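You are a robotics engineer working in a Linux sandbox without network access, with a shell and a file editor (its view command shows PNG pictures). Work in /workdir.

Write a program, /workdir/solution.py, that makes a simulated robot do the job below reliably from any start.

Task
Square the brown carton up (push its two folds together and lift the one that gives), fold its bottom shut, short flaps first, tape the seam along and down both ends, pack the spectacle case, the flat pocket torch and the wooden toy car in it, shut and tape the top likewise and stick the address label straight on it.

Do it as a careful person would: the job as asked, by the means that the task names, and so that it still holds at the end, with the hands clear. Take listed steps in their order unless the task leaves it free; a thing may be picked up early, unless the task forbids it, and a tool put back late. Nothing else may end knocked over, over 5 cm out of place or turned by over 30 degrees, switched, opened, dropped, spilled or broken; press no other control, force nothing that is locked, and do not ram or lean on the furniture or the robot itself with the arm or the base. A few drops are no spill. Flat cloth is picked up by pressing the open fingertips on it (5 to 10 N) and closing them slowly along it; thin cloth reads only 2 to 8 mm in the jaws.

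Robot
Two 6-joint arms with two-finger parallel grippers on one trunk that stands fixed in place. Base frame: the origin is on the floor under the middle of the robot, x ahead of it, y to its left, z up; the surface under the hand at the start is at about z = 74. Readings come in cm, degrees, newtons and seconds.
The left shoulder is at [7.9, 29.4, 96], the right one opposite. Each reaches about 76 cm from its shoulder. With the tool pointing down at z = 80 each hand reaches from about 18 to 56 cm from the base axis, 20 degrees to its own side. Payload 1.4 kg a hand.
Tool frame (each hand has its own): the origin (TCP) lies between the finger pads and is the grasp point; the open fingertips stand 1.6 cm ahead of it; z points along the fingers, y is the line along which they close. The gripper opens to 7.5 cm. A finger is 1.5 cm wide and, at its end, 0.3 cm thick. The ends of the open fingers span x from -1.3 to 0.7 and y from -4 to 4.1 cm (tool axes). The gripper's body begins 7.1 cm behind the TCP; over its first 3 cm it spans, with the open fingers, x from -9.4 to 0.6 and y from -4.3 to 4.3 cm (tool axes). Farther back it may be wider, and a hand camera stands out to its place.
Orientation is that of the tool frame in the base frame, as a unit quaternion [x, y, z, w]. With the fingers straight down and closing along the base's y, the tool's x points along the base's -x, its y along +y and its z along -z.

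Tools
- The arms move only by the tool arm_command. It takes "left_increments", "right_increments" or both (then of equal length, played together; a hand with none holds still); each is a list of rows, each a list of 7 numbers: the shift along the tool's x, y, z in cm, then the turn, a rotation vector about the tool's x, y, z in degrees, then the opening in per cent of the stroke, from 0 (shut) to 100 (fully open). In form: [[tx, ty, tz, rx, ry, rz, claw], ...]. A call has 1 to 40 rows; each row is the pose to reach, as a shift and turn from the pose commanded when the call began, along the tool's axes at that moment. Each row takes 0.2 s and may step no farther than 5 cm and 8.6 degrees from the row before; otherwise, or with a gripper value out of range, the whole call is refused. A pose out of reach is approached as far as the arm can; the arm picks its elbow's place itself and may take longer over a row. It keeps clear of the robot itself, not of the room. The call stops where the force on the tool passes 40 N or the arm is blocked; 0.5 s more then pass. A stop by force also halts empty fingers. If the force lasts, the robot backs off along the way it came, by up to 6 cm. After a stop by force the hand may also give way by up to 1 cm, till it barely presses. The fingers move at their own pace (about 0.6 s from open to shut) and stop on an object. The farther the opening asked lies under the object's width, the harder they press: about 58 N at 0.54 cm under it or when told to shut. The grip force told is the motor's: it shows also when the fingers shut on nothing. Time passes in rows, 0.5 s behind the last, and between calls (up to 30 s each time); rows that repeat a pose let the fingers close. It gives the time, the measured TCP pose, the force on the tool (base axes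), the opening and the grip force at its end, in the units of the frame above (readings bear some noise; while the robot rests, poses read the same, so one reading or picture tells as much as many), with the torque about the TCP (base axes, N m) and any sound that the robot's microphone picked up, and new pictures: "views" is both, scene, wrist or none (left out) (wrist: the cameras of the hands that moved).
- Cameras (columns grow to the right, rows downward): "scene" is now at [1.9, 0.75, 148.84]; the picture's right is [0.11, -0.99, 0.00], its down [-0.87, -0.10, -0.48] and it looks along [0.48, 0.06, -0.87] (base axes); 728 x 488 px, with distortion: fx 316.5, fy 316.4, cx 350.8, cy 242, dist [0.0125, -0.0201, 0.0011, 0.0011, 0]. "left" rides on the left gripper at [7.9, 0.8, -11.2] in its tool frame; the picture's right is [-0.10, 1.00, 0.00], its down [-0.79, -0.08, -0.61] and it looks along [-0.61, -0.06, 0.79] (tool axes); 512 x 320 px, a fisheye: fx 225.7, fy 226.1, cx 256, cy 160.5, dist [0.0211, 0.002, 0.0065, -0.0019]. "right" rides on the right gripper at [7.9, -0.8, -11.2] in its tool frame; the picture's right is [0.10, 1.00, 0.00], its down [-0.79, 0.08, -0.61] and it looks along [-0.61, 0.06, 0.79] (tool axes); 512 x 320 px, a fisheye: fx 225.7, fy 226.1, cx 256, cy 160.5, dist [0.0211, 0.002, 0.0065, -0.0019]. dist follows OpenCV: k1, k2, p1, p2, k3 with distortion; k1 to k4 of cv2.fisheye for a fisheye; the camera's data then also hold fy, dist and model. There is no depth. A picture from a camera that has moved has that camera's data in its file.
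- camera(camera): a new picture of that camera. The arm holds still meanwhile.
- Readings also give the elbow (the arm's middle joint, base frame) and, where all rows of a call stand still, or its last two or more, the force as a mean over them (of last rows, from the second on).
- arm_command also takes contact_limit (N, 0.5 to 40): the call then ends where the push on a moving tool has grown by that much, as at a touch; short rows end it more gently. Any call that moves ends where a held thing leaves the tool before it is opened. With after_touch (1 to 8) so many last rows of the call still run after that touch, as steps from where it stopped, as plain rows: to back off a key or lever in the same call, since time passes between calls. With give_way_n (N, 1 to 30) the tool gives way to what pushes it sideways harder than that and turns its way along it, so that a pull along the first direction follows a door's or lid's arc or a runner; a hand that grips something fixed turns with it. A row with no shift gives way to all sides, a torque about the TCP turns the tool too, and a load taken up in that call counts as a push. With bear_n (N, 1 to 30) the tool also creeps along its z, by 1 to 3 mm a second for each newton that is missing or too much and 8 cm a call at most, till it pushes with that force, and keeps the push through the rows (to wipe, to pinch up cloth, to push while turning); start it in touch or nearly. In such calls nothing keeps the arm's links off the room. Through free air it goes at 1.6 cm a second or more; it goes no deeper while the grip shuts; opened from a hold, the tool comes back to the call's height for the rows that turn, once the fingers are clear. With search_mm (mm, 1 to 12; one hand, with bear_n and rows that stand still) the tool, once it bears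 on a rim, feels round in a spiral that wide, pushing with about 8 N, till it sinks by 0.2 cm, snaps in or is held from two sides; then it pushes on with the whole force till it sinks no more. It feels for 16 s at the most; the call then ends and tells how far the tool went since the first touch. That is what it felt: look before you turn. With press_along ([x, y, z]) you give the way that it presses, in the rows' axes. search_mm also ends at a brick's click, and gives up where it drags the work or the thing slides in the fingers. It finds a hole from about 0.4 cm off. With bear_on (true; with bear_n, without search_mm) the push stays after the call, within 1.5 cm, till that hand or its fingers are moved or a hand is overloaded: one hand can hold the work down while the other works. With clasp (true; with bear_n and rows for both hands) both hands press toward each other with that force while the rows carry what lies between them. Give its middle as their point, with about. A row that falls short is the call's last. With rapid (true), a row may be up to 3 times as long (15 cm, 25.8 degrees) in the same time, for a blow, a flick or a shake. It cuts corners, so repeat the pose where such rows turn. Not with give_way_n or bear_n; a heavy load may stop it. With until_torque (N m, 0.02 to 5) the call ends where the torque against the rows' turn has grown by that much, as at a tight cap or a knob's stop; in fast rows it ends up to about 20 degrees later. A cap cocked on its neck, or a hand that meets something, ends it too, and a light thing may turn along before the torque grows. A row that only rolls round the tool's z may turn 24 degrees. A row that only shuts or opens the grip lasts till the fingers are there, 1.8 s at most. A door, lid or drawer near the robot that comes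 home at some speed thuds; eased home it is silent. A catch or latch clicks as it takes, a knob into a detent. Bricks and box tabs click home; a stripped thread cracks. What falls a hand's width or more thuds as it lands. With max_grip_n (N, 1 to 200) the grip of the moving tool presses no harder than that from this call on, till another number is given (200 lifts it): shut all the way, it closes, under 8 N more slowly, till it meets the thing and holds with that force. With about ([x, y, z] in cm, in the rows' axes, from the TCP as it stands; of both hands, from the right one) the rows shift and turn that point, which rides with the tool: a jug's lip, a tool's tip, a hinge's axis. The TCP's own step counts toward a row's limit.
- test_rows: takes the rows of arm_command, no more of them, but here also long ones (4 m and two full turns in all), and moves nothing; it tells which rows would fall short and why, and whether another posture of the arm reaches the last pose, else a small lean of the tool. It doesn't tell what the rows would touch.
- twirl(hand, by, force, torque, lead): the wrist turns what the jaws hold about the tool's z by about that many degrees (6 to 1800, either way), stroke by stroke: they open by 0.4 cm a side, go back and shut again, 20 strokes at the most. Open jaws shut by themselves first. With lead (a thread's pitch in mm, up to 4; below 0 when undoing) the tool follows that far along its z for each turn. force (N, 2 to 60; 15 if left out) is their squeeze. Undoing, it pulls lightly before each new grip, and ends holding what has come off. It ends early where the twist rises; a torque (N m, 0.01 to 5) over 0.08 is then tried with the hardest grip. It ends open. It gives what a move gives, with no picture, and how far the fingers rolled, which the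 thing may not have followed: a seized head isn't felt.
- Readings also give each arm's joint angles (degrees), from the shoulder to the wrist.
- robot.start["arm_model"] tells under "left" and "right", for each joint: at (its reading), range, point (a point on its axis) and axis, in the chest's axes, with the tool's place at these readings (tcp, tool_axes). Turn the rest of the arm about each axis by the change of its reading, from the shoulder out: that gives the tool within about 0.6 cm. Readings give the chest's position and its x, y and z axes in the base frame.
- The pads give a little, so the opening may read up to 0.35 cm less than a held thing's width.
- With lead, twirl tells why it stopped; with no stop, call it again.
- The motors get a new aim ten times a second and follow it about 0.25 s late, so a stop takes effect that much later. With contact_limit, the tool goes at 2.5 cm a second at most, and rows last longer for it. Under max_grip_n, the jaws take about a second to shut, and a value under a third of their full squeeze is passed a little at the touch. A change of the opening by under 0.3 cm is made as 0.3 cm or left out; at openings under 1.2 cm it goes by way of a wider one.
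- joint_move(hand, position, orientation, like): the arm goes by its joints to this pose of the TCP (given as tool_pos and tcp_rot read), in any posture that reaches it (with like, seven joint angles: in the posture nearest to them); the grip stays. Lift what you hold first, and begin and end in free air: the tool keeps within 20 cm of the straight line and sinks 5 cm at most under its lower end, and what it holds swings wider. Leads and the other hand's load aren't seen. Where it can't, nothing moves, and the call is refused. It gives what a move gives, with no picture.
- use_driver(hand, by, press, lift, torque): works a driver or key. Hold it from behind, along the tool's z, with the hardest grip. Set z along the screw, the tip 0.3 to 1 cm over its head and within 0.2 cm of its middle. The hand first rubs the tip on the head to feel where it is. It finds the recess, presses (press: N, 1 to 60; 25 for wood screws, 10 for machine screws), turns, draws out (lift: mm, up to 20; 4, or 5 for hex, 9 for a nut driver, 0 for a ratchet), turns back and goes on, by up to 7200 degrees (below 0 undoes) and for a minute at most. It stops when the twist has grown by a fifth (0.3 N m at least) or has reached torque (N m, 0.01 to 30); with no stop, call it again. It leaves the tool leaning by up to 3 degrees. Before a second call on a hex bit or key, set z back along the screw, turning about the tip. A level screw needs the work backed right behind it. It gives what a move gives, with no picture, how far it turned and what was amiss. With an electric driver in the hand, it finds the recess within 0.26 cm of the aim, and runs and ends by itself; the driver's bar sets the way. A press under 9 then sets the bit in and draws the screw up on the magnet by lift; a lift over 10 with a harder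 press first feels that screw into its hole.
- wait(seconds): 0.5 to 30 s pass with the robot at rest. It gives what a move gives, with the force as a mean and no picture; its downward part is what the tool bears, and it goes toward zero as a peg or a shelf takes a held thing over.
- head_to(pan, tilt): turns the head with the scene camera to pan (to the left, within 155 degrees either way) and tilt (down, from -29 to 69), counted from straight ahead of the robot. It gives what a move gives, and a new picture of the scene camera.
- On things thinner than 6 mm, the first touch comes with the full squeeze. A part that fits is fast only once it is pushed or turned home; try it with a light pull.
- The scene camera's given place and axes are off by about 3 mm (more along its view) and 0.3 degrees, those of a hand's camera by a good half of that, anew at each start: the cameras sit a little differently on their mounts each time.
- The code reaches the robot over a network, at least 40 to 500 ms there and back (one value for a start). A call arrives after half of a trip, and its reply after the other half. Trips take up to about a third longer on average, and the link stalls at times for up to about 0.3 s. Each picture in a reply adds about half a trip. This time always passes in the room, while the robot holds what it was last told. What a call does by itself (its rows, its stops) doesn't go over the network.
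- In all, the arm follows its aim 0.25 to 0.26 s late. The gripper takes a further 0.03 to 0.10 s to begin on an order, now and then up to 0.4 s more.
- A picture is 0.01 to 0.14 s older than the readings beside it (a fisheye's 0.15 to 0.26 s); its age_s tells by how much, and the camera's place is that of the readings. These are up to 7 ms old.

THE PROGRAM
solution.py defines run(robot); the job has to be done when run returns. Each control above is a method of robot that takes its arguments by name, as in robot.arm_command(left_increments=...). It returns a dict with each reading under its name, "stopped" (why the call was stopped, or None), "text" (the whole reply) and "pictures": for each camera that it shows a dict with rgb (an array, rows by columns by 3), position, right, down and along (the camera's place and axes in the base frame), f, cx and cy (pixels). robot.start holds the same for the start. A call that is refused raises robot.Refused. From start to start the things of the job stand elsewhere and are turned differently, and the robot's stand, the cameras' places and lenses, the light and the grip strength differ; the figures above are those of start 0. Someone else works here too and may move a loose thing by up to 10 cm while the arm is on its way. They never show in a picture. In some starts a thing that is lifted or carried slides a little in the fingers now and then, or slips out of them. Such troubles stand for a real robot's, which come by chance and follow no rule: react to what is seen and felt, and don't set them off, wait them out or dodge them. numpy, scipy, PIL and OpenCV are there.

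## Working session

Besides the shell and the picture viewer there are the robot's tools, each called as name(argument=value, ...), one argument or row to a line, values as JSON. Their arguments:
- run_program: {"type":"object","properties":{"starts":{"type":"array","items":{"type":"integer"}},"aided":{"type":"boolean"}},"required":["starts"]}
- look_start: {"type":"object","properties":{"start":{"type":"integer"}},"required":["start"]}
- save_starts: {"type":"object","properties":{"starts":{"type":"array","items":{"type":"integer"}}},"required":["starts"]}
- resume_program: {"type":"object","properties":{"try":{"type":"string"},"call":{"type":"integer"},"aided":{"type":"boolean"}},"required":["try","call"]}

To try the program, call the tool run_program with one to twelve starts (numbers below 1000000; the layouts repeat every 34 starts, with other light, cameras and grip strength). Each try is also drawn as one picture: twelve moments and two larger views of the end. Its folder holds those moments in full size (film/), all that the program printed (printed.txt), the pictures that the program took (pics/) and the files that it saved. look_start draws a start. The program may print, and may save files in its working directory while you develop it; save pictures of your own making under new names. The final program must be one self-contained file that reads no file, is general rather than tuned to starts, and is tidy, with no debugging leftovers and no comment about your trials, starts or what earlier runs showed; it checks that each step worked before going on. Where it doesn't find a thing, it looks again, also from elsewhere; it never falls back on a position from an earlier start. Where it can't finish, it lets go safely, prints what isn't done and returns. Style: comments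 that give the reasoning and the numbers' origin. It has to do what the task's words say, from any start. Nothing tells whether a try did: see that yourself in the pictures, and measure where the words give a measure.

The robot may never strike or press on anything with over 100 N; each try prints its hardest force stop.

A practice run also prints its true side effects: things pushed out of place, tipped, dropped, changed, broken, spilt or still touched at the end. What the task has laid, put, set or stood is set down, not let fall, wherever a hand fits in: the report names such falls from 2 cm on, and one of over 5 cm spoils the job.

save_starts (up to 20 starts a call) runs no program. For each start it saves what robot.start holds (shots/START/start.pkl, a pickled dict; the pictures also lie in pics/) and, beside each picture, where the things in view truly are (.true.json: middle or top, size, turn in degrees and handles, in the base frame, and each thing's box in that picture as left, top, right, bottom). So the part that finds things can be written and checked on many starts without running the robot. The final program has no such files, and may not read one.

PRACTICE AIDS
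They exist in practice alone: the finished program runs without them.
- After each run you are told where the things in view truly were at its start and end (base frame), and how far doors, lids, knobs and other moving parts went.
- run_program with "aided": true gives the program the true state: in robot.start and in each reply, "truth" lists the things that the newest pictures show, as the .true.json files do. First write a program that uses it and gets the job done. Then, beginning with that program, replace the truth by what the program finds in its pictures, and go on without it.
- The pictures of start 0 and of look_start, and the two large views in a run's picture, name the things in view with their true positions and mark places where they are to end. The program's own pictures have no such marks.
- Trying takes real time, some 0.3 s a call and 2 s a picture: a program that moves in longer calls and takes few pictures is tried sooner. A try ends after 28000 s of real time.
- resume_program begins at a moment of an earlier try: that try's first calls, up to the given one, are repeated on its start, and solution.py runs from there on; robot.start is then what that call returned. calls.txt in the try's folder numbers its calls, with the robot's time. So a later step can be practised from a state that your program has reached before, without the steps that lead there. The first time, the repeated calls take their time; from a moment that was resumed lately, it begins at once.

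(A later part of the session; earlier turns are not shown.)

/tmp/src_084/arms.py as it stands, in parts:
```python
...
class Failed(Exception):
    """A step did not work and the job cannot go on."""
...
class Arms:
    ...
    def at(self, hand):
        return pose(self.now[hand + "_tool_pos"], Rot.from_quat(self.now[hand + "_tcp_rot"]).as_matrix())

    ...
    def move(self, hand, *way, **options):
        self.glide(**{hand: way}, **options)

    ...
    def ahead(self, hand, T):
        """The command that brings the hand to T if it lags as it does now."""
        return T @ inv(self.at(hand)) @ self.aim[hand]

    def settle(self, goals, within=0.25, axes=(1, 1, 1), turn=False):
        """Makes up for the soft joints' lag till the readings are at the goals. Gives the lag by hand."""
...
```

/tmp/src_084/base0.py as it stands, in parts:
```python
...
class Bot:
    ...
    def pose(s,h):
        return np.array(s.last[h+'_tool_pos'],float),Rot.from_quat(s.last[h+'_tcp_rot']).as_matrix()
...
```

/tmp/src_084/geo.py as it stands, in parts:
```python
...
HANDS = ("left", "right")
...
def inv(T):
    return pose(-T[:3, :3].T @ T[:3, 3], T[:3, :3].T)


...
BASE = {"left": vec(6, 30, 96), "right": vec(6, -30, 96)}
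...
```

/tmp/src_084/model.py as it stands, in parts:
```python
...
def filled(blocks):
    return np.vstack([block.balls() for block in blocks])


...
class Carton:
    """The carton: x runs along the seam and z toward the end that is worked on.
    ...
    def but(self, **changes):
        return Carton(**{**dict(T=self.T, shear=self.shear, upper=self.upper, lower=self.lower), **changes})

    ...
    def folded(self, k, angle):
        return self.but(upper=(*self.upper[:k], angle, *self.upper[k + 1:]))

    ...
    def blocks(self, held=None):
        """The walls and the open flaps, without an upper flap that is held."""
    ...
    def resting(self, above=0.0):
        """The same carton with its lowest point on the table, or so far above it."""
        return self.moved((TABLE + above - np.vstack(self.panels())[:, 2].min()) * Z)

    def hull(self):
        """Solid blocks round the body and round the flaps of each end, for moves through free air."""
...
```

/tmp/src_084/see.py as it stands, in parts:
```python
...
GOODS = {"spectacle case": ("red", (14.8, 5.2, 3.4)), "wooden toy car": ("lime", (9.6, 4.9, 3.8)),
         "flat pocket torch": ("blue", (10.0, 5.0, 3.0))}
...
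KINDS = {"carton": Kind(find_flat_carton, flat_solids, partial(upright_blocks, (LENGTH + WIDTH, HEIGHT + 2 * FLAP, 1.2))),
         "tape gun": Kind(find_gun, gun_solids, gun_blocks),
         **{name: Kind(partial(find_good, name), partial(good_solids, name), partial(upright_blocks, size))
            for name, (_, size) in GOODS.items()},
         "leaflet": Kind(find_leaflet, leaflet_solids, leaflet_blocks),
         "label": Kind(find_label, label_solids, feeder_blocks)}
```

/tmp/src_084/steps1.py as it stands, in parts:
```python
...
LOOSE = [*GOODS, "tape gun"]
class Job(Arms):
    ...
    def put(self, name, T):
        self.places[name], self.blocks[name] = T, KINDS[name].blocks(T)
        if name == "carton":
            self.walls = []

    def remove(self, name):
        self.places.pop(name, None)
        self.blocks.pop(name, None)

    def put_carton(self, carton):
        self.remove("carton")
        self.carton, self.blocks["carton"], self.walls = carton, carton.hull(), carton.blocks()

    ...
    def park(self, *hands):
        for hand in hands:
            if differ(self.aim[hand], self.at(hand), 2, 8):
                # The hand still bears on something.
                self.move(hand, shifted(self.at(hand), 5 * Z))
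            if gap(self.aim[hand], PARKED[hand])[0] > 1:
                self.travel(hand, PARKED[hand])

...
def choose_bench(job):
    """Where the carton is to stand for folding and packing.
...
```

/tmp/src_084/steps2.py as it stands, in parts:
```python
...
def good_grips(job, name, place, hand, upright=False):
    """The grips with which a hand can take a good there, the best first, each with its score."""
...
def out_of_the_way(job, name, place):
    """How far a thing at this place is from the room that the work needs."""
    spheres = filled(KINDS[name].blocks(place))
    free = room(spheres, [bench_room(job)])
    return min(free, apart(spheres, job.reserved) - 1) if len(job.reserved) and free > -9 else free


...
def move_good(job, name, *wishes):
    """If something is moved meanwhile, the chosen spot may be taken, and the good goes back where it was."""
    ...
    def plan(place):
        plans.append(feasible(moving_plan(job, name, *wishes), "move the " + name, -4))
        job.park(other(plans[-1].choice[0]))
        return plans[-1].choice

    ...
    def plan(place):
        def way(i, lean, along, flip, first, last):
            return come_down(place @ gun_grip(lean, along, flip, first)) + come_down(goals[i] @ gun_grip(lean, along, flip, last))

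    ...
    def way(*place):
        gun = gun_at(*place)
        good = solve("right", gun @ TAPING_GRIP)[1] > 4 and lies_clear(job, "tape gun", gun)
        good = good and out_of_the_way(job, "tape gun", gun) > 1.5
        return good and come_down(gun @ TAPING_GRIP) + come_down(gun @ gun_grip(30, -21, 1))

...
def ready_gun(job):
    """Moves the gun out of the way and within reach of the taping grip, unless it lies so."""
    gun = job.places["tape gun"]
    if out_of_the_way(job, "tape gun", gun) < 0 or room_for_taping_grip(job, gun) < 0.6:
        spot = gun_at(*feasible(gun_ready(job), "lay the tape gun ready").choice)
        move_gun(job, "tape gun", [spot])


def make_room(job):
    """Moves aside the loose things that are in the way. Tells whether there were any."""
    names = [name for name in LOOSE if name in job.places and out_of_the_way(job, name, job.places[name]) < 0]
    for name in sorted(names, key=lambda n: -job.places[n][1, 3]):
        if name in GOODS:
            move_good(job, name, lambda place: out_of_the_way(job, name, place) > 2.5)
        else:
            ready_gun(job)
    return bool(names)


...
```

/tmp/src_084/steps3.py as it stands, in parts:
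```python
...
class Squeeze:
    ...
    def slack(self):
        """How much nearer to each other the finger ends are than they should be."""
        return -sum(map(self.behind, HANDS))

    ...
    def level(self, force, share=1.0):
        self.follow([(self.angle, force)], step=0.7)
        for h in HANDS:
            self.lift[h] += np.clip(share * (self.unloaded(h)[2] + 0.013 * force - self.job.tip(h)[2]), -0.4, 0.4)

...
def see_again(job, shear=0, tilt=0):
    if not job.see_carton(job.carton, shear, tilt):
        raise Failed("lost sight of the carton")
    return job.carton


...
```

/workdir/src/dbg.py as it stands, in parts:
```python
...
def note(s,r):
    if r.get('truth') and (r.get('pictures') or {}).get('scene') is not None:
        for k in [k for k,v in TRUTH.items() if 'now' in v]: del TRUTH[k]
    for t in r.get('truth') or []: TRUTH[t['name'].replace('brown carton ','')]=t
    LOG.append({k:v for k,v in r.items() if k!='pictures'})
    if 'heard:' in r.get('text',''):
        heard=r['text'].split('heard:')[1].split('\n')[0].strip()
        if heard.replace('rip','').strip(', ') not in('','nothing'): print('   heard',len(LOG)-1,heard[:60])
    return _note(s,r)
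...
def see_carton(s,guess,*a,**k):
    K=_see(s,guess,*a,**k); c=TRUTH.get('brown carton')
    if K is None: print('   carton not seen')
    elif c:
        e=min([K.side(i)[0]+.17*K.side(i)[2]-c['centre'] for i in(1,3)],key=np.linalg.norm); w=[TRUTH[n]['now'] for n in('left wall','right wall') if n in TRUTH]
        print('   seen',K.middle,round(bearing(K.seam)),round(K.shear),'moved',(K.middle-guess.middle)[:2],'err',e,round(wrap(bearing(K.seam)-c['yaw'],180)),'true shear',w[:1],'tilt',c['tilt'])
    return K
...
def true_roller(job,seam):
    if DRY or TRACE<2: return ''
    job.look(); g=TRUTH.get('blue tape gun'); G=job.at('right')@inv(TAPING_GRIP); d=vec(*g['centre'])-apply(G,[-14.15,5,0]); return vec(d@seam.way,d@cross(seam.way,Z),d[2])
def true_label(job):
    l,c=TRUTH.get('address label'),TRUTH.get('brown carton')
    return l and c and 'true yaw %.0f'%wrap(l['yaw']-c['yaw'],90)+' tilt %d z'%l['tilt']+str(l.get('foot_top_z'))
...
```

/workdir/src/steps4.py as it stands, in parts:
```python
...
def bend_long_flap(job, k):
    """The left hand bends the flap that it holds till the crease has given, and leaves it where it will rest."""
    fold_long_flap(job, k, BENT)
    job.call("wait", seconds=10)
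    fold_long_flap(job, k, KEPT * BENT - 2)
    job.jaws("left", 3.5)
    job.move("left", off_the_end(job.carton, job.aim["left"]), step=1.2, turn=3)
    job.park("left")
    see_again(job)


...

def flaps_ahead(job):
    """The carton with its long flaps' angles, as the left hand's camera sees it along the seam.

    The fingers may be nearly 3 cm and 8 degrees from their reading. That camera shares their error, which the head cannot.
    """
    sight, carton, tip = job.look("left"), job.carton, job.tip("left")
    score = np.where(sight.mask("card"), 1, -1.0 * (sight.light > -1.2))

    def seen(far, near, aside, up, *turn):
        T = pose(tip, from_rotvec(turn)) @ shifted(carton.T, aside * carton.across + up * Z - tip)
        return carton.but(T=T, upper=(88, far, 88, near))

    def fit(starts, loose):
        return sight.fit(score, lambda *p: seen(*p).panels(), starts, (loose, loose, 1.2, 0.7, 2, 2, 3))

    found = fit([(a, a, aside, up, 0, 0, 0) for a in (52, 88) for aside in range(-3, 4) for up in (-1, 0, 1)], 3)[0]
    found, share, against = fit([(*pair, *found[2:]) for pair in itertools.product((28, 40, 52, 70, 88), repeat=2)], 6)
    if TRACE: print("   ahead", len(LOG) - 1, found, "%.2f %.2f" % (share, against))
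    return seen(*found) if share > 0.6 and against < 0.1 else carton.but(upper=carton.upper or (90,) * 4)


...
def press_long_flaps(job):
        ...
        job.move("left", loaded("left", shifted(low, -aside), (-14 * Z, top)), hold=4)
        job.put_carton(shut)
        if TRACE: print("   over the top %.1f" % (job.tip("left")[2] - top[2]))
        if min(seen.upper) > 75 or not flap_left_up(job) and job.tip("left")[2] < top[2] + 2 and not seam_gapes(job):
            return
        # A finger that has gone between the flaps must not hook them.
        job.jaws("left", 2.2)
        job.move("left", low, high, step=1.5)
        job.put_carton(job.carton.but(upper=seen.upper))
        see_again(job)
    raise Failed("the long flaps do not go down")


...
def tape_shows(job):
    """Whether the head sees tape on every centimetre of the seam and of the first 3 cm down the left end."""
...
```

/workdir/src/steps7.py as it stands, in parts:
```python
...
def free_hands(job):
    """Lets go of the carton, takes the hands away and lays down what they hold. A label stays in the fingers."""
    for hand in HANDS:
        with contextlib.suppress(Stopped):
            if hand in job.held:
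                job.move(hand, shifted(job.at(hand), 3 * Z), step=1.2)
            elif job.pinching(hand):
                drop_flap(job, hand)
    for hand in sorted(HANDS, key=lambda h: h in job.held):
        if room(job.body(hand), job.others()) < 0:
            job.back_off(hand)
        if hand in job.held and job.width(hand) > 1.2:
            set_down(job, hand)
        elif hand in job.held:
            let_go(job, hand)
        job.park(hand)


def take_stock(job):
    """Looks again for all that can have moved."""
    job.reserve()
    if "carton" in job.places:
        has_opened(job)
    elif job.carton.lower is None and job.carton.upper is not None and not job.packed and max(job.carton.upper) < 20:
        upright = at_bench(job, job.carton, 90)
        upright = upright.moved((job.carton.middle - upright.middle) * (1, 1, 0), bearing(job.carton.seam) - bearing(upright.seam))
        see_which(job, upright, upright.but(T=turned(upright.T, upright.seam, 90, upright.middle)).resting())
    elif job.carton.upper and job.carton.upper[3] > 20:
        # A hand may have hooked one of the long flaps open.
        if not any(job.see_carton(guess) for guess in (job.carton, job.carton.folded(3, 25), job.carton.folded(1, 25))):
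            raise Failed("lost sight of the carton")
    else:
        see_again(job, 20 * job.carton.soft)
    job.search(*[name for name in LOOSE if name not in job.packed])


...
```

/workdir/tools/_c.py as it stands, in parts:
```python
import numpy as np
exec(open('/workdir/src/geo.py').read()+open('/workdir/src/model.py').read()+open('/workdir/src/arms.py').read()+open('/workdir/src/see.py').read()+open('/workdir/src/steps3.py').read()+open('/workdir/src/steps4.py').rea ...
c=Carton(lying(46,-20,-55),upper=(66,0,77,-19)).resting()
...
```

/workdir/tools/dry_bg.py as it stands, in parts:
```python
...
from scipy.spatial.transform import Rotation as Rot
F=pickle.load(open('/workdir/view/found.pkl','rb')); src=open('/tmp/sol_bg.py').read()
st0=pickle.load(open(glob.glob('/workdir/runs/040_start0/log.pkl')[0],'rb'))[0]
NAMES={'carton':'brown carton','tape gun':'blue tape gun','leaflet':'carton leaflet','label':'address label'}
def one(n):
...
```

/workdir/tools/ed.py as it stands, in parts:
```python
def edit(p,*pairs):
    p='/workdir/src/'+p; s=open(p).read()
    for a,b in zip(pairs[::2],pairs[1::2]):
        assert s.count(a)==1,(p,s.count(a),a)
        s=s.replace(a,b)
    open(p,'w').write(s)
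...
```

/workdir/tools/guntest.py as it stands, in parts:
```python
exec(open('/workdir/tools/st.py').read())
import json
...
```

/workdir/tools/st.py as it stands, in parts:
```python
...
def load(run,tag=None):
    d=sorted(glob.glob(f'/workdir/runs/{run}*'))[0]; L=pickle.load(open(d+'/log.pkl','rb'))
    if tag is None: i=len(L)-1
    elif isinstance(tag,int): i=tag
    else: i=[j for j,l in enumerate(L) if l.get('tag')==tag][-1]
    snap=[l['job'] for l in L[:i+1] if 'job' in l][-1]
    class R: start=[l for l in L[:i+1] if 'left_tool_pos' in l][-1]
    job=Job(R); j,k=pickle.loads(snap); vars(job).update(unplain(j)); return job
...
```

```bash
cd /workdir && python3 - <<'E'
exec(open('/workdir/tools/ed.py').read())
edit('steps4.py','''def flaps_ahead(job):
''','''def see_long_flaps(job):
    """Looks for the carton after work on its folded long flaps, which may be at rest, hooked open or held by tape."""
    states = [job.carton.upper, (88, 50, 88, 50), (88, 50, 88, 25), (88, 25, 88, 50), None]
    if not any(job.see_carton(job.carton.but(upper=upper)) for upper in states):
        raise Failed("lost sight of the carton")


def flaps_ahead(job):
''','''        job.put_carton(job.carton.but(upper=seen.upper))
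        see_again(job)
''','''        job.put_carton(job.carton.but(upper=seen.upper))
        see_long_flaps(job)
''','''        job.park("left")
        see_again(job)
        if whole and tape_shows(job):''','''        job.park("left")
        see_long_flaps(job)
        if whole and tape_shows(job):''')
edit('steps7.py','''        # A hand may have hooked one of the long flaps open.
        if not any(job.see_carton(guess) for guess in (job.carton, job.carton.folded(3, 25), job.carton.folded(1, 25))):
            raise Failed("lost sight of the carton")
''','''        see_long_flaps(job)
''')
E
sed -n 1,306p src/steps3.py
```

```text
# ---------------------------------------------------------------- forming the carton
# Angle of the short walls and the squeeze (N) at it, which falls as the walls get a lever. Past 100 degrees a wall
# would meet the left hand.
SQUEEZE = [(2, 24), (4, 24), (7, 23), (15, 16), (22, 12), (35, 8), (50, 6), (70, 4), (90, 4), (102, 4)]
SPRUNG = 45  # about where the walls spring back to
OUTWARD = {"left": -1, "right": 1}


def on_its_side(flat, shear):
    """The flat carton with its short walls raised, on the long wall that was under."""
    right = flat[:3, 0]
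    T = pose(flat[:3, 3] + (cos(shear) - 1) * WIDTH / 2 * right, frame(cross(right, Z), x=right))
    return Carton(T, shear).resting()


def at_fold(hand, flat, slope, angle=2, force=0.0, outside=0.0, height=0.7):
    """The closed finger ends against a fold, pressing toward the other one. The right fold rises with the angle.

    The hand's slope is its tilt away from the carton, its lean toward the robot, a half turn or none, and how much nearer
    to the robot than the fold's middle it is. A leaning hand rolls, so that the lowest corner of its finger ends leads.
    """
    tilt, lean, roll, nearer = slope
    out = OUTWARD[hand] * flat[:3, 0]
    middle = flat[:3, 3] - nearer * flat[:3, 1] + height * Z
    p = middle + ((LENGTH + WIDTH) / 2 + outside) * out
    push = -force * cos(angle / 2) * out
    if hand == "right":
        p = p + WIDTH * (out * (cos(angle) - cos(2)) + Z * (sin(angle) - sin(2)))
        push = force * unit(middle - (LENGTH + WIDTH) / 2 * out - p)
    else:
        p = p + np.clip(angle - 50, 0, 40) / 80 * Z
        tilt += max(0, angle - 100 + 0.75 * (90 - 2 * tilt)) * 0.4
    R = frame(-Z * cos(tilt) - out * sin(tilt), x=-flat[:3, 1]) @ rot(Z, roll + OUTWARD[hand] * min(lean, 20))
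    return loaded(hand, tip_at(p, rot(flat[:3, 0], lean) @ R), (push, p))


def hardest(hand, flat, slope):
    """The hardest squeeze that a hand can give. The robot takes an arm for blocked if a joint lags by over 22 degrees."""
    resting, pressing = (solve(hand, at_fold(hand, flat, slope, 2, force))[0] for force in (0, 20))
    return 20 * 19.5 / np.abs(pressing - resting).max()


def folds_plan(job, stages, skip=()):
    """Slopes with which both hands can follow the carton through stages of its flat place, the angle and the force.

    If they only slide it, the hands may stand more upright, and they may be at the flaps' edges too.
    """
    def way(hand, tilt, lean, roll, nearer):
        slope = tilt, lean, roll, nearer
        if lean and roll or opens and hardest(hand, stages[0][0], slope) < 25:
            return None
        if all(solve(hand, at_fold(hand, flat, slope, *stage))[1] > 2 for flat, *stage in stages):
            return (come_down(at_fold(hand, stages[0][0], slope, outside=2.8))
                    + [at_fold(hand, flat, slope, angle) for flat, angle, _ in stages])

    def cost(tilt, lean, roll, nearer):
        # At a lean of 50 degrees the hand's camera is as low as the finger ends.
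        return 0.04 * abs(tilt - tilts[0]) + 0.015 * lean + 0.06 * max(0, lean - 40) + 0.3 * nearer / places[-1]

    opens = stages[-1][1] > 2
    tilts, places = ((28, 20, 36), (0, 3)) if opens else ((15, 25, 35), (0, 5, 10))
    best = Plan(-99.0, None, None)
    for nearer in places:
        if best.score < 0.8:
            plan = job.choose_both(way, [tilts, range(0, 51, 10), (0, 180), [nearer]], opening=0, enough=2.0, cost=cost,
                                   skip=["carton", *skip])
            best = max(best, plan, key=lambda entry: entry.score)
    return best


def feel_table(job, plan):
    """Brings the finger ends down beside the folds and gives the height that they read on the table."""
    flat = job.places["carton"]
    for hand in HANDS:
        job.opening[hand] = 0
        job.travel(hand, shifted(plan.way[hand][0], Z))
    sight = job.look()
    if not job.review(sight) or not job.find("carton", sight) or differ(job.places["carton"], flat, 1.2, 4):
        raise Missed("something has moved")
    job.put("carton", flat)
    # The finger ends can be 2 cm higher or lower than they read.
    job.glide(**{h: [job.ahead(h, shifted(plan.way[h][1], 1.8 * Z))] for h in HANDS}, step=1)
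    felt = {h: tip[2] - TABLE for h, tip in job.feel(HANDS, -Z, farthest=5.2).items()}
    if max(felt.values()) > 2.6:
        job.missed += [plan.way[h][1] for h in HANDS if felt[h] > 2.6]
        raise Missed("a hand does not get down to the table")
    return felt


class Squeeze:
    """Both hands on the folds of the flat carton.

    Pushed at its outer corners the carton is at dead centre, and only a push at the creases between the two layers opens
    it. These lie 0.35 and 0.9 cm over the table. So the hands' height is put right again and again as the wrists bend.
    """

    def __init__(self, job, plan, heights):
        self.job, self.slopes, self.flat, self.angle = job, plan.choice, job.places["carton"], 2
        felt = feel_table(job, plan)
        # A leaning hand that drags on the table digs in, so the hands keep above it till they have met the folds.
        job.glide(**{h: [shifted(job.aim[h], Z)] for h in HANDS})
        self.height = {h: felt[h] + max(above, 0.35) for h, above in zip(HANDS, heights)}
        self.outside, self.lift = dict.fromkeys(HANDS, 2.2), dict.fromkeys(HANDS, 0.3)
        self.level(0)
        # The command for a push lies higher than the fold, so the hands must touch before they push.
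        for outside in np.arange(1.9, -2.5, -0.45):
            self.outside = dict.fromkeys(HANDS, outside)
            self.level(0, 0.8)
            if self.slack() < -1.1:
                self.outside = {h: outside + self.behind(h) for h in HANDS}
                self.height = {h: felt[h] + above for h, above in zip(HANDS, heights)}
                return
        raise Stopped("the fingers do not meet the folds")

    def unloaded(self, hand):
        return apply(at_fold(hand, self.flat, self.slopes[hand], self.angle, 0, self.outside[hand], self.height[hand]), TIP)

    def behind(self, hand):
        return OUTWARD[hand] * self.flat[:3, 0] @ (self.job.tip(hand) - self.unloaded(hand))

    def slack(self):
        """How much nearer to each other the finger ends are than they should be."""
        return -sum(map(self.behind, HANDS))

    def follow(self, stages, **options):
        # Each newton bends the hand down by 0.013 cm more than it reads.
        self.job.glide(**{h: [at_fold(h, self.flat, self.slopes[h], angle, force, self.outside[h],
                                      self.height[h] + self.lift[h] + 0.013 * force) for angle, force in stages]
                          for h in HANDS}, **options)
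        self.angle = stages[-1][0]

    def level(self, force, share=1.0):
        self.follow([(self.angle, force)], step=0.7)
        for h in HANDS:
            self.lift[h] += np.clip(share * (self.unloaded(h)[2] + 0.013 * force - self.job.tip(h)[2]), -0.4, 0.4)

    def hold(self, force):
        self.level(force)
        if self.slack() > 1 + force / 12:
            raise Stopped("a finger has slid over its fold")

    def carry(self, goal, force, up):
        """Takes the carton to another place, so far above the table."""
        self.height = {h: z + up for h, z in self.height.items()}
        for self.flat in [self.flat] * (up > 0) + slide_way(self.flat, goal):
            self.job.put("carton", self.flat)
            self.hold(force)
        self.height = {h: z - up for h, z in self.height.items()}


def leave_folds(job, flat):
    """Outward and up. Far out, or next to the feeder, the hands come nearer as they rise."""
    def way(hand, out, nearer):
        return [shifted(job.at(hand), out * OUTWARD[hand] * flat[:3, 0] + up * (Z - nearer * X)) for up in (1.5, 4, 7)]

    job.glide(**{h: job.choose(h, partial(way, h), [(3, 1.5), (0, 0.3, 0.7)], lambda out, nearer: 0.5 * (3 - out) + nearer,
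                               opening=0, skip=["carton"]).way for h in HANDS})


def slide_way(flat, goal, count=0):
    return [blend(flat, goal, t) for t in np.linspace(0, 1, count or 1 + steps(flat, goal, 2.5, 5))]


def sliding(flat, goal):
    return [(place, 2, 5) for place in slide_way(flat, goal, 4)]


def opening(flat, goal):
    return ([(flat, *SQUEEZE[0])] + [(place, *SQUEEZE[3]) for place in slide_way(flat, goal, 3)]
            + [(goal, *stage) for stage in SQUEEZE[6::3]] + [(goal, 80, 4), (goal, SPRUNG, 0)])


def slide_carton(job, goal):
    """Slides the flat carton between the finger ends, which just clear the table."""
    plan = feasible(folds_plan(job, sliding(job.places["carton"], goal)), "slide the carton")
    squeeze = Squeeze(job, plan, (0.35, 0.6))
    squeeze.carry(goal, 3.5, 0)
    squeeze.level(0)


def open_carton(job, goal, height, harder):
    """Squeezes the two folds together and lifts the right one on its arc. Once the folds have opened a little they are
    grooves that hold the finger ends, and the carton can be carried by them to where it is wanted next."""
    flat = job.places["carton"]
    squeeze = Squeeze(job, feasible(folds_plan(job, opening(flat, goal)), "reach the carton's folds"), (0.15, height))
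    limit = min(31, *[hardest(hand, flat, slope) for hand, slope in squeeze.slopes.items()])
    stages = [(angle, min(limit, force * harder)) for angle, force in SQUEEZE]
    for share in (0.3, 0.55, 0.8, 1):
        squeeze.hold(share * stages[0][1])
    squeeze.follow(stages[:4], step=1)
    if differ(flat, goal, 1, 3):
        squeeze.carry(goal, stages[3][1], 1.0)
    squeeze.follow(stages[3:7], step=1)
    # At 50 degrees, a carton that has come up flat keeps the hands 3.7 cm farther apart.
    if squeeze.slack() < -1.5:
        return squeeze.follow([(35, 6), (20, 6), (7, 6), (2, 5), (2, 0)], step=1)
    squeeze.follow(SQUEEZE[7:], step=1)
    job.call("wait", seconds=8)
    squeeze.follow([(90, 3), (70, 2), (55, 1), (SPRUNG, 0)], step=1.5)


def choose_places(job):
    """Where to leave the opened carton for standing it up, and whether to slide it there before opening it.

    The nearer it has to lie to the robot, the more it must be turned to the left hand, which takes it by a flap.
    The loose things are taken to be away, and the room that all this takes is reserved.
    """
    def goals():
        yield flat
        grid = [lying(x, y, yaw) for x, y, yaw in itertools.product(range(35, 51, 3), range(-34, -1, 4), range(-130, -69, 10))
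                if yaw < -100 + 4 * (x - 39)]
        good = lying(48, -20, -85), lying(41, -30, -120)
        yield from sorted(grid, key=lambda T: min((0.6 * vec(*gap(T, flat)) + gap(T, G)) @ vec(1, 0.3) for G in good))
        # In a tight spot, the best place of the grid is improved by small steps.
        for step in [sign * step for step in np.diag([1, 2, 4]) for sign in (1, -1)] * 3:
            if best[1] is not None and best[0] < 0:
                yield lying(*vec(*best[1][:2, 3], bearing(best[1][:3, 0])) + step)

    flat, fixed, best = job.places["carton"], job.others("carton", *LOOSE), (-99, None)
    for goal in goals():
        free = 2 if goal is flat else room(filled(KINDS["carton"].blocks(goal)), fixed)
        if free < max(0.3, best[0] + 0.7):
            continue
        cartons = carton_way(job, on_its_side(goal, SPRUNG), LOOSE)
        stand = stand_plan(job, cartons, LOOSE)
        for slide in (False, True)[:1 + (goal is not flat)]:
            score, ways = min(free - 0.7, stand.score + 0.5), [("left", stand.way)]
            for stages in [opening(goal, goal), sliding(flat, goal)] if slide else [opening(flat, goal)]:
                if score > best[0]:
                    plan = folds_plan(job, stages, LOOSE)
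                    score, ways = min(score, plan.score + 1 - 0.6 * slide), ways + list((plan.way or {}).items())
            if score > best[0]:
                best = (score, goal, slide, cartons, ways)
            if best[0] > 0.8:
                break
        if best[0] > 0.8:
            break
    if best[1] is None:
        raise Failed("found no place to open the carton")
    _, goal, slide, cartons, ways = best
    swept = [KINDS["carton"].blocks(T) for T in slide_way(flat, goal)] + [carton.blocks() for carton in cartons]
    job.reserve(np.vstack([*map(filled, swept), *(b for hand, way in ways for b in job.shapes(hand, way, 0))]))
    return goal, slide


def has_opened(job):
    """Looks whether the carton is a lying tube or still flat."""
    flat = job.places["carton"]
    if job.see_carton(on_its_side(flat, 25), shear=23) and job.carton.shear > 18:
        return True
    job.put("carton", flat)
    job.search("carton")
    return False


def square_up(job):
    """If the carton stays flat, the right hand meets its fold higher next time and squeezes harder. If it slides over the
    fold, it meets it lower. The two steps differ, so that no height comes twice."""
    height, harder, planned_for = 1.1, 1.1, None
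    for _ in range(16):
        if planned_for is None or differ(job.places["carton"], planned_for, 1, 3):
            planned_for, (goal, slide) = job.places["carton"], choose_places(job)
        if make_room(job):
            continue
        try:
            if slide:
                slide_carton(job, goal)
            else:
                open_carton(job, goal, height, harder)
                height, harder = height + 0.11, min(1.3, harder + 0.1)
        except Missed:
            job.search("carton", *LOOSE)
            continue
        except Stopped:
            height = max(0.7, height - 0.15)
        leave_folds(job, job.places["carton"])
        if has_opened(job):
            return job.reserve()
    raise Failed("the carton did not open")


def see_again(job, shear=0, tilt=0):
    if not job.see_carton(job.carton, shear, tilt):
        raise Failed("lost sight of the carton")
    return job.carton


def still_there(job, shear=0):
    before = job.carton
    return not differ(see_again(job, shear).T, before.T, 1.5, 5)


def again_if_missed(step):
    """Repeats a step if the carton turns out to be elsewhere before the hand has done anything to it."""
    def repeated(job, *args):
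        for _ in range(4):
            try:
                return step(job, *args)
            except Missed:
                pass
        return step(job, *args)
    return repeated
```

```bash
cd /workdir && sed -n 1,228p src/steps2.py
```

```text
# ---------------------------------------------------------------- loose things
HOVER = 4.5  # the finger ends then pass 2 cm over the tallest of the goods


def good_grip(end, lean, along=0.0, side=0.0):
    """The hand across a thing's width, leaning toward one end, with the finger ends 1.1 cm over the table."""
    R = rot(X, side) @ frame(vec(end * sin(lean), 0, -cos(lean)), x=-end * X)
    return pose([-end * along, 0, 1.1 + 1.6 * cos(lean) + 0.6 * sin(abs(lean)) + 2 * sin(abs(side))], R)


def gun_grip(lean, along, flip, side=0.0):
    """The hand on the gun's handle, leaning toward the roller. With flip -1 the camera is on the roller's side."""
    return pose([along, HANDLE_Y, -0.3 + sin(abs(side))], rot(X, side) @ frame(vec(sin(lean), 0, -cos(lean)), y=flip * Y))


# Only with this grip, near the roll and with the camera forward, does the wrist reach all along the seam.
TAPING_GRIP = gun_grip(20, -19.5, -1)


def come_down(T):
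    return [shifted(T, HOVER * Z), T]


def take(job, name, plan, widths, force):
    """Picks a thing up and gives the hand and its grip, which plan(place) chooses.

    The hand's own camera has the last word, as the thing may have been moved and the hand is not quite where it reads.
    """
    from_afar, fresh = job.places[name], False
    for _ in range(6):
        place = job.places[name]
        hand, grip = plan(place)
        job.opening[hand] = OPEN
        job.travel(hand, come_down(place @ grip)[0])
        if not job.find(name, job.look(hand)) and not fresh:
            job.search(name)
            moved, from_afar, fresh = differ(job.places[name], from_afar, 1, 5), job.places[name], True
            if not moved:
                job.put(name, place)
            continue
        fresh = False
        over, goal = come_down(job.places[name] @ grip)
        planned, score = (job.rate(hand, come_down(low), OPEN, list(job.blocks)) for low in (place @ grip, goal))
        if differ(goal, place @ grip, 2.5, 15) or score < min(0.8, planned - 0.6):
            continue
        job.settle({hand: over}, turn=True)
        job.move(hand, job.ahead(hand, goal), step=1.2)
        job.settle({hand: goal}, 0.4)
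        job.jaws(hand, 0, max_grip_n=force)
        if widths[0] < job.width(hand) < widths[1]:
            job.held[hand] = name, grip, job.places[name]
            job.remove(name)
            job.load[hand] = filled(KINDS[name].blocks(inv(grip) @ pose(0 * Z)))
            return hand, grip
        let_go(job, hand)
    raise Failed("cannot get hold of the " + name)


def let_go(job, hand, opening=OPEN, rise=HOVER + 1):
    job.held.pop(hand, None)
    job.load[hand] = job.load[hand][:0]
    job.jaws(hand, opening, max_grip_n=200)
    if rise:
        job.move(hand, shifted(job.aim[hand], rise * Z))


def set_down(job, hand, place=None, grip=None):
    """Lays a held thing at a place, or else back where it was."""
    name, old_grip, old_place = job.held[hand]
    place, grip = old_place if place is None else place, old_grip if grip is None else grip
    over, goal = come_down(place @ grip)
    job.travel(hand, over, 0.75)
    job.move(hand, shifted(goal, 1.2 * Z), step=1.5)
    job.move(hand, shifted(job.ahead(hand, goal), -0.1 * Z), step=0.6, hold=1)
    let_go(job, hand)
    job.put(name, place)
    job.park(hand)


def again_if_lost(step):
    """Repeats a step with a loose thing if that slipped out of the fingers, once it is found again."""
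    def repeated(job, name, *args):
        for left in range(3, -1, -1):
            try:
                return step(job, name, *args)
            except Slipped:
                if not left or not job.held:
                    raise
                let_go(job, *job.held, rise=2)
                job.search(name)
    return repeated


def good_grips(job, name, place, hand, upright=False):
    """The grips with which a hand can take a good there, the best first, each with its score."""
    found = []
    choices = [(0, 6), [0], [0]] if upright else [(0, 15, 30, 42, 50), np.linspace(0, GOODS[name][1][0] / 2 - 2, 3), (0, -12, 12)]
    for end, lean, along, side in itertools.product((1, -1), *choices):
        grip, cost = good_grip(end, lean, along, side), 0.015 * lean + 0.3 * along + 0.08 * abs(side)
        score = min(2.0, job.rate(hand, come_down(place @ grip), OPEN, [name], floor=-3)) - cost
        if score > -4:
            found.append(Plan(score, hand, grip))
    return sorted(found, key=lambda plan: -plan.score)


def take_good(job, name, plan):
    width = GOODS[name][1][1]
    # The car's body is 1.7 cm narrower than its wheels.
    hand, grip = take(job, name, plan, (width - 2.3, width + 0.7), 35)
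    job.move(hand, shifted(job.aim[hand], HOVER * Z), step=1.5)
    return hand, grip


def out_of_the_way(job, name, place):
    """How far a thing at this place is from the room that the work needs."""
    spheres = filled(KINDS[name].blocks(place))
    free = room(spheres, [bench_room(job)])
    return min(free, apart(spheres, job.reserved) - 1) if len(job.reserved) and free > -9 else free


def lies_clear(job, name, place):
    """The gun's handle may jut out over the table's edge, for the gun rests on its roll."""
    blocks = KINDS[name].blocks(place)
    return job.inside_edge(corners(blocks[0])) > 1.5 and room(filled(blocks), job.others(name)) > 2


def moving_plan(job, name, wanted, pull=0.0):
    """The hand, the grip and the nearest free spot that is wanted(place) for one of the goods.

    With a pull, spots count for less as they lie beyond 43 cm from the right shoulder.
    """
    def cost(i):
        return 0.015 * math.dist(spots[i][:2, 3], start[:2, 3]) + pull * max(0, math.dist(spots[i][:2, 3], BASE["right"][:2]) - 43)

    start, best = job.places[name], Plan(-99.0, None, None)
    spots = [lying(*spot) for spot in itertools.product(range(22, 62, 3), range(-9, 52, 3), range(0, 360, 30))]
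    suits = lru_cache(None)(lambda i: lies_clear(job, name, spots[i]) and wanted(spots[i]))
    for score, hand, grip in sorted((plan for hand in HANDS for plan in good_grips(job, name, start, hand)[:6]),
                                    key=lambda plan: -plan.score):
        if score > best.score + 0.5:
            plan = job.choose(hand, lambda i: solve(hand, spots[i] @ grip)[1] > 3 and suits(i) and come_down(spots[i] @ grip),
                              [range(len(spots))], cost, enough=2.0, opening=OPEN, skip=[name],
                              mates=job.shapes(other(hand), [PARKED[other(hand)]] * 2))
            if min(score, plan.score) > best.score:
                best = Plan(min(score, plan.score), (hand, grip), spots[plan.choice[0]])
    return best


@again_if_lost
def move_good(job, name, *wishes):
    """If something is moved meanwhile, the chosen spot may be taken, and the good goes back where it was."""
    plans = []

    def plan(place):
        plans.append(feasible(moving_plan(job, name, *wishes), "move the " + name, -4))
        job.park(other(plans[-1].choice[0]))
        return plans[-1].choice

    hand, grip = take_good(job, name, plan)
    job.travel(hand, come_down(plans[-1].way @ grip)[0], 0.75)
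    quiet = job.review(job.look())
    set_down(job, hand, plans[-1].way if quiet else None)
    job.search(*[name] if quiet else [good for good in GOODS if good in job.places])


def gun_at(x, y, yaw):
    """The lying gun whose handle is gripped at (x, y)."""
    return lying(x, y, yaw) @ pose([19.5, -HANDLE_Y, GUN_HALF])


def take_gun(job, plan):
    """The place from which the gun is first taken is its home. The head tells that better than the hand's camera."""
    places = []

    def noted(place):
        places.append(place)
        return "right", plan(place)

    take(job, "tape gun", noted, (1.6, 3.0), 200)
    if job.gun_home is None:
        job.gun_home = places[-1]
    job.move("right", shifted(job.aim["right"], (HOVER + 1) * Z), step=1.5)


@again_if_lost
def move_gun(job, name, goals):
    """Lays the gun at the first of the goals that the hand reaches well, with a grip that suits both places.

    Where the handle lies across the arm's reach, the hand has to lean sideways; the jaws then turn the gun with them.
    """
    plans = []

    def plan(place):
        def way(i, lean, along, flip, first, last):
            return come_down(place @ gun_grip(lean, along, flip, first)) + come_down(goals[i] @ gun_grip(lean, along, flip, last))

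        def cost(i, lean, along, flip, first, last):
            return 0.1 * i + 0.01 * abs(lean - 20) - 0.15 * (along + 21) + 0.06 * (abs(first) + abs(last))

        choices = [range(len(goals)), range(-10, 51, 10), (-21, -24, -26), (1, -1), (0, -9, 9, -18, 18, -28), (0, -8, 8)]
        plans.append(feasible(job.choose("right", way, choices, cost, enough=1.5, opening=OPEN, skip=[name]), "move the tape gun"))
        return gun_grip(*plans[-1].choice[1:5])

    take_gun(job, plan)
    i, lean, along, flip, _, last = plans[-1].choice
    set_down(job, "right", goals[i], gun_grip(lean, along, flip, last))


def gun_ready(job):
    """The spot nearest to the gun, out of the way, where it can be taken with the taping grip."""
    start = (job.places["tape gun"] @ TAPING_GRIP)[:2, 3]

    def way(*place):
        gun = gun_at(*place)
        good = solve("right", gun @ TAPING_GRIP)[1] > 4 and lies_clear(job, "tape gun", gun)
        good = good and out_of_the_way(job, "tape gun", gun) > 1.5
        return good and come_down(gun @ TAPING_GRIP) + come_down(gun @ gun_grip(30, -21, 1))

    return job.choose("right", way, [range(20, 50, 2), range(-78, -44, 2), range(-20, 91, 10)], enough=2.0, opening=OPEN,
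                      cost=lambda x, y, yaw: 0.02 * math.dist((x, y), start) + 0.005 * abs(yaw), skip=["tape gun"])


def room_for_taping_grip(job, gun):
    return job.rate("right", come_down(gun @ TAPING_GRIP), OPEN, ["tape gun"])
```

```bash
cd /workdir && sed -n '/^def shows_inside/,$p;/^SLOTS/,+6p' src/steps5.py | head -120; grep -n "^def \|^[A-Z_]* *=" src/steps5.py; tools/b2 084 168 148 2>&1 | cut -c1-220 | head -70
```

```text
def shows_inside(job, name):
    sight = job.look("right")
    mouth = prism(job.carton.T, oblong(LENGTH - 2, WIDTH - 2), -3, 0)
    return np.count_nonzero(sight.mask(GOODS[name][0]) & (sight.draw([mouth]) > 0)) > 150


def within_reach(job, name, spare, least, place):
    """Whether the right hand can take a good there from straight above, as it has to for packing, with the least room
    given, and also so many spare centimetres farther out. Near full stretch, the arm sags and swings."""
    return any(score > least and solve("right", shifted(place @ grip, HOVER * Z + spare * outward("right", place)))[1] > 0
               for score, _, grip in good_grips(job, name, place, "right", upright=True))


def at_hand(job, name, least=0):
    return within_reach(job, name, 1.5, least, job.places[name])


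def passing_on(job, name):
    """What a good's new spot has to be like, if the right hand cannot pack it from the old one."""
    return partial(within_reach, job, name, 2.5, 0.33), 0.15


def lies_inside(job, name):
    """Looks for a good that has been let go. The head sees it in the carton as if it lay on the table there."""
    if name not in job.places:
        job.search(name)
    if job.carton.hull()[0].distance(job.places[name][:3, 3] + Z) < 0:
        job.remove(name)
    return name not in job.places


@again_if_missed
@again_if_lost
def pack_good(job, name):
    def grip(place):
        if not within_reach(job, name, 0, -1.8, place):
            raise Missed("cannot reach the " + name)
        return "right", good_grips(job, name, place, "right", upright=True)[0].way

    if lies_inside(job, name):
        return job.packed.add(name)
    # A good comes to lie a centimetre off its spot, so less room has to do once it has been moved.
    for least in (0, -1, -1.4):
        if not at_hand(job, name, least):
            move_good(job, name, *passing_on(job, name))
    job.park("left")
    take_good(job, name, grip)
    across, bed, tilt = PACKING[name]
    for _ in range(4):
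        plan = feasible(job.choose("right", lambda ease: packing_way(job.carton, across, bed + 1.3, tilt, ease), [range(0, 31, 6)],
                                   cost=lambda ease: 0.04 * ease, enough=2.0, opening=job.width("right"), skip=["carton"]),
                        "reach into the carton")
        job.travel("right", plan.way[0], 0.75)
        if still_there(job):
            break
    job.settle({"right": plan.way[0]}, turn=True)
    job.move("right", *[job.ahead("right", T) for T in plan.way[1:3]], step=1.5, turn=4)
    job.move("right", *[job.ahead("right", T) for T in plan.way[3:]], step=1.2, turn=4)
    job.feel(["right"], -Z, farthest=2.2)
    let_go(job, "right", job.width("right") + (1.0 if name != "wooden toy car" else 1.4), 0)
    out = in_carton(job.carton, 0.8, across, 9, tilt), in_carton(job.carton, 1.2, 0, 11), *plan.way[1::-1]
    job.move("right", *out, step=1.5, turn=4)
    if not shows_inside(job, name):
        raise Missed("the %s does not show in the carton" % name)
    job.packed.add(name)


def pack(job):
    """The car may go in at any time, so it goes first if it lies at hand or where the others have to be passed on."""
    case, car, torch = PACKING
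    for name in (case, torch, car):
        for blocking in (car, torch):
            if name not in job.places or at_hand(job, name) or moving_plan(job, name, *passing_on(job, name)).score > -1.5:
                break
            if blocking == car and car in job.places:
                pack_good(job, car)
            elif blocking == torch != name:
                move_good(job, torch, lambda place: place[1, 3] > 22)
        if name not in job.packed:
            pack_good(job, name)
7:CLASP = 14  # N; the fingers hold on card with a seventh of their push, and the carton weighs 1 N
10:def laid_over(carton, shift, turn=90):
16:def clasp_plan(job, shift, skip=()):
33:def rising(job, carton, floor=-99.0):
45:def choose_lying_place(job, first=True):
67:def lay_ready(job):
78:def tail_share(sight, carton):
84:def see_which(job, *guesses):
97:def lay_over(job):
114:def turn_over(job):
132:def in_carton(carton, along, across, height, tilt=0.0):
139:def packing_way(carton, across, height, tilt, ease):
153:PACKING = {"spectacle case": (-3.6, 0, -5), "wooden toy car": (3.1, 0, 13), "flat pocket torch": (-3.4, 3.4, -2)}
156:def shows_inside(job, name):
162:def within_reach(job, name, spare, least, place):
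169:def at_hand(job, name, least=0):
173:def passing_on(job, name):
178:def lies_inside(job, name):
189:def pack_good(job, name):
223:def pack(job):
-- 148 (L12)
   #3  plan -1.6 reach the carton's folds ((28, 10, 0, 0), (20, 0, 0, 0)) l label@7=-1.4 r own@5=0.4 
   stopped in row 1  #61form_carton>square_up>make_room>move_good>take_good>take>settle x2
   #77  plan -1.3 reach the carton's folds ((28, 0, 0, 0), (20, 0, 0, 0)) l label@8=-1.3 r own@5=1.6 
   #139  plan -4.7 stand the carton up (25, 7, -75, 6.2) l work12/ball23@1=-2.6 
   found no way to stand the carton up #141form_carton>stand_up 
   #144  plan -4.5 stand the carton up (25, 7, -75, 6.2) l work12/ball23@1=-2.7 
   found no way to stand the carton up #144form_carton>stand_up 
   Not done: square the carton up; fold the bottom shut; tape t 
-- 168 (L32)
   #3  plan -1.2 move the flat pocket torch () right [61.  3.] 
   #384  plan -1.4 move the flat pocket torch () left [37.  0.] 
   #384  plan -99.0 move the flat pocket torch None - 
   found no way to move the flat pocket torch #458pack>pack_good>move_good>take_good>take>plan 
   #461  plan -1.3 move the flat pocket torch () left [37.  0.] 
   #461  plan -99.0 move the flat pocket torch None - 
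   found no way to move the flat pocket torch #463pack>pack_good>move_good>take_good>take>plan 
   #467  plan -1.2 move the flat pocket torch () left [37.  0.] 
   #467  plan -99.0 move the flat pocket torch None - 
   found no way to move the flat pocket torch #475pack>pack_good>move_good>take_good>take>plan 
   Not done: pack the goods; fold the top shut; tape the top; s 
```

```bash
cd /workdir && ./build e40 && cat > /tmp/t3.py <<'E'
exec(open('/workdir/tools/st.py').read())
F=pickle.load(open('/workdir/view/found.pkl','rb'))
NAMES={'carton':'brown carton','tape gun':'blue tape gun','leaflet':'carton leaflet','label':'address label'}
job=load('084_start168',1)
for n in range(34):
    job.places.clear(); job.blocks.clear(); job.outline=F[n]['outline']
    for k in KINDS: job.put(k,F[n][NAMES.get(k,k)])
    job.bench=choose_bench(job); out=[]
    for g in GOODS:
        p=job.places[g]
        best=lambda:[max([pl.score for pl in good_grips(job,g,p,h)],default=-9) for h in HANDS]
        now=best(); flat=job.blocks['carton']; job.blocks['carton']=Carton(job.bench).resting().hull(); later=best(); job.blocks['carton']=flat
        if max(later)<0.6: out.append('%s (%.0f,%.0f) now %.1f %.1f later %.1f %.1f way %.0f'%(g.split()[-1],*p[:2,3],*now,*later,out_of_the_way(job,g,p)))
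    if out: print(n,' | '.join(out))
E
./py /tmp/t3.py
```

```text
5 torch (75,-3) now -9.0 -9.0 later -9.0 -9.0 way 19
8 torch (55,-1) now -0.1 0.0 later 0.6 0.6 way 2
11 torch (57,4) now 0.5 1.4 later 0.3 -0.3 way 7
16 car (46,-3) now 1.8 1.8 later 0.6 0.6 way -5 | torch (59,-0) now -0.3 -1.5 later -0.3 -9.0 way 8
26 torch (50,-3) now 0.6 1.5 later -0.0 -2.6 way -2
32 torch (70,-21) now -9.0 -1.0 later -9.0 -9.0 way 7
```

```bash
cd /workdir && python3 - <<'E'
exec(open('/workdir/tools/ed.py').read())
edit('steps3.py','''        self.level(0)
        # The command for a push lies higher than the fold, so the hands must touch before they push.
''','''        self.level(0)
        # The joints' friction alone may hold the hands a centimetre back.
        touching = np.clip(self.slack() - 0.8, -2.0, -1.1)
        # The command for a push lies higher than the fold, so the hands must touch before they push.
''','''            if self.slack() < -1.1:
''','''            if self.slack() < touching:
''')
edit('steps2.py','''        job.move(hand, job.ahead(hand, goal), step=1.2)
        job.settle({hand: goal}, 0.4)
''','''        with contextlib.suppress(Stopped):
            job.move(hand, job.ahead(hand, goal), step=1.2)
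        if job.at(hand)[2, 3] > goal[2, 3] + 1.1:
            # A finger has come down on something, so another grip is tried.
            job.missed.append(goal)
            job.move(hand, over)
            continue
        job.settle({hand: goal}, 0.4)
''','''            job.remove(name)
            job.load[hand] = filled(KINDS[name].blocks(inv(grip) @ pose(0 * Z)))
''','''            job.remove(name)
            job.missed.clear()
            job.load[hand] = filled(KINDS[name].blocks(inv(grip)))
''','''def make_room(job):
    """Moves aside the loose things that are in the way. Tells whether there were any."""
    names = [name for name in LOOSE if name in job.places and out_of_the_way(job, name, job.places[name]) < 0]
    for name in sorted(names, key=lambda n: -job.places[n][1, 3]):
        if name in GOODS:
            move_good(job, name, lambda place: out_of_the_way(job, name, place) > 2.5)
        else:
            ready_gun(job)
    return bool(names)
''','''def cut_off(job, name):
    """Whether a good lies where the hands can take it only as long as no carton stands on the bench."""
    def easiest():
        return max((plan.score for hand in HANDS for plan in good_grips(job, name, job.places[name], hand)), default=-9)

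    now, job.blocks["bench"] = easiest(), Carton(job.bench).resting().hull()
    later = easiest()
    del job.blocks["bench"]
    return later < -0.6 and now > later + 0.5


def make_room(job):
    """Moves aside the loose things that are in the way, or would be out of reach later. Tells whether there were any."""
    names = [name for name in LOOSE if name in job.places
             and (out_of_the_way(job, name, job.places[name]) < 0 or name in GOODS and cut_off(job, name))]
    for name in sorted(names, key=lambda n: -job.places[n][1, 3]):
        if name in GOODS:
            move_good(job, name, lambda place: out_of_the_way(job, name, place) > 2.5)
        else:
            ready_gun(job)
    return bool(names)
''')
edit('steps7.py','tries=4','tries=5')
E
grep -n "make_room" src/*.py | grep -v "^src/e"; ./build e40 && LIM=0 ./py tools/dry.py -v 32 8 2>&1 | grep -i -E "^[0-9]+:|move the|moved|FAILED|margin" | cut -c1-200| head -40
```

```text
src/steps2.py:255:def make_room(job):
src/steps3.py:267:        if make_room(job):
src/steps5.py:100:    make_room(job)
32: t1533 calls 691 cpu 39 bench 46 -23 -57 moves 8 open 51 -30 -86 -> 47 -30 -119
   plan 1.9 move the spectacle case () left [46.  9.]
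   == moved spectacle case #14 t34 cpu12
   plan 1.7 move the wooden toy car () left [40. 18.]
   == moved wooden toy car #26 t62 cpu13
   plan -1.0 move the flat pocket torch () right [61.  3.]
   == moved flat pocket torch #38 t91 cpu13
   plan 0.9 move the tape gun (0, 30, -21, -1, -9, 0) r q5=110@0=1.5
   == moved tape gun #105 t215 cpu16
   !! margin 286 left -1.1 [-33.  61. -70.  75. -43.  12.] tape_once
   !! margin 322 left -2.0 [-40.  70. -76.  43. -19.   3.] off_flap
   plan 1.5 move the spectacle case () left [40.  0.]
   == moved spectacle case #346 t779 cpu26
   plan -0.7 move the flat pocket torch () left [40.  0.]
   == moved flat pocket torch #377 t855 cpu28
   plan 1.4 move the wooden toy car () left [40.  0.]
   == moved wooden toy car #408 t919 cpu29
   plan 1.1 move the tape gun (1, 50, -21, 1, 0, 0) r reach@2=3.5
   == moved tape gun #677 t1533 cpu38
8: t1496 calls 674 cpu 34 bench 47 -23 -56 moves 7 open 52 -24 -88 -> 50 -22 -100
   plan 0.0 move the flat pocket torch () right [40.  6.]
   == moved flat pocket torch #14 t34 cpu7
   plan 1.4 move the tape gun (0, 30, -21, 1, 0, 0) r reach@2=2.9
   == moved tape gun #81 t157 cpu10
   !! margin 263 left -1.1 [-33.  61. -70.  75. -43.  12.] tape_once
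   !! margin 297 left -2.8 [-38.  67. -76.  57. -19.   7.] off_flap
   plan -1.3 move the wooden toy car () right [40. -3.]
   == moved wooden toy car #320 t722 cpu22
   plan 1.6 move the flat pocket torch () left [40. 33.]
   == moved flat pocket torch #351 t787 cpu25
   plan 1.3 move the spectacle case () left [37.  3.]
   == moved spectacle case #363 t814 cpu25
   plan 1.2 move the flat pocket torch () left [37.  3.]
   == moved flat pocket torch #394 t883 cpu26
   plan 1.4 move the tape gun (0, 30, -21, 1, 0, 0) r reach@0=2.9
   == moved tape gun #663 t1496 cpu34
```

```bash
cd /workdir && python3 - <<'E'
exec(open('/workdir/tools/ed.py').read())
edit('steps2.py','''    With a pull, spots count for less as they lie beyond 43 cm from the right shoulder.
    """
    def cost(i):
        return 0.015 * math.dist(spots[i][:2, 3], start[:2, 3]) + pull * max(0, math.dist(spots[i][:2, 3], BASE["right"][:2]) - 43)
''','''    Spots count for less where neither hand takes things easily; with a pull, also where the right one does not.
    """
    def cost(i):
        left, right = (max(0, math.dist(spots[i][:2, 3], BASE[hand][:2]) - easy) for hand, easy in zip(HANDS, (53, 43)))
        return 0.015 * math.dist(spots[i][:2, 3], start[:2, 3]) + 0.15 * min(left, right) + pull * right
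''')
E
./build e40 && LIM=0 ./py tools/dry.py -v 32 16 2>&1 | grep -i -E "^[0-9]+:|move the|FAILED" | cut -c1-200| head -40
```

```text
32: t1533 calls 692 cpu 38 bench 46 -23 -57 moves 8 open 51 -30 -86 -> 47 -30 -119
   plan 1.9 move the spectacle case () left [46.  9.]
   plan 1.7 move the wooden toy car () left [40. 18.]
   plan -1.0 move the flat pocket torch () right [61.  6.]
   plan 0.9 move the tape gun (0, 30, -21, -1, -9, 0) r q5=110@0=1.5
   plan 1.5 move the spectacle case () left [40.  0.]
   plan 1.2 move the flat pocket torch () left [40.  0.]
   plan 1.4 move the wooden toy car () left [40.  0.]
   plan 1.1 move the tape gun (1, 50, -21, 1, 0, 0) r reach@2=3.5
16: t1486 calls 661 cpu 24 bench 46 -23 -57 moves 6 open 52 -30 -101
   plan 1.8 move the wooden toy car () left [49.  6.]
   plan 1.5 move the tape gun (0, 20, -21, -1, 0, 0) r q5=110@0=1.5
   plan 1.3 move the spectacle case () left [37.  3.]
   plan 1.2 move the flat pocket torch () left [37.  0.]
   plan 1.5 move the wooden toy car () left [37.  3.]
   plan 1.5 move the tape gun (0, 20, -21, -1, 0, 0) r q5=110@2=1.5
```

```bash
cd /workdir && rm -rf /tmp/src_086 && cp -r src /tmp/src_086 && ./build e40 && cat src/e40.py
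```

```text
def main(job):
    global TRACE; TRACE=1; KEEP['label']=1
    do_job(job); mark('done')
```

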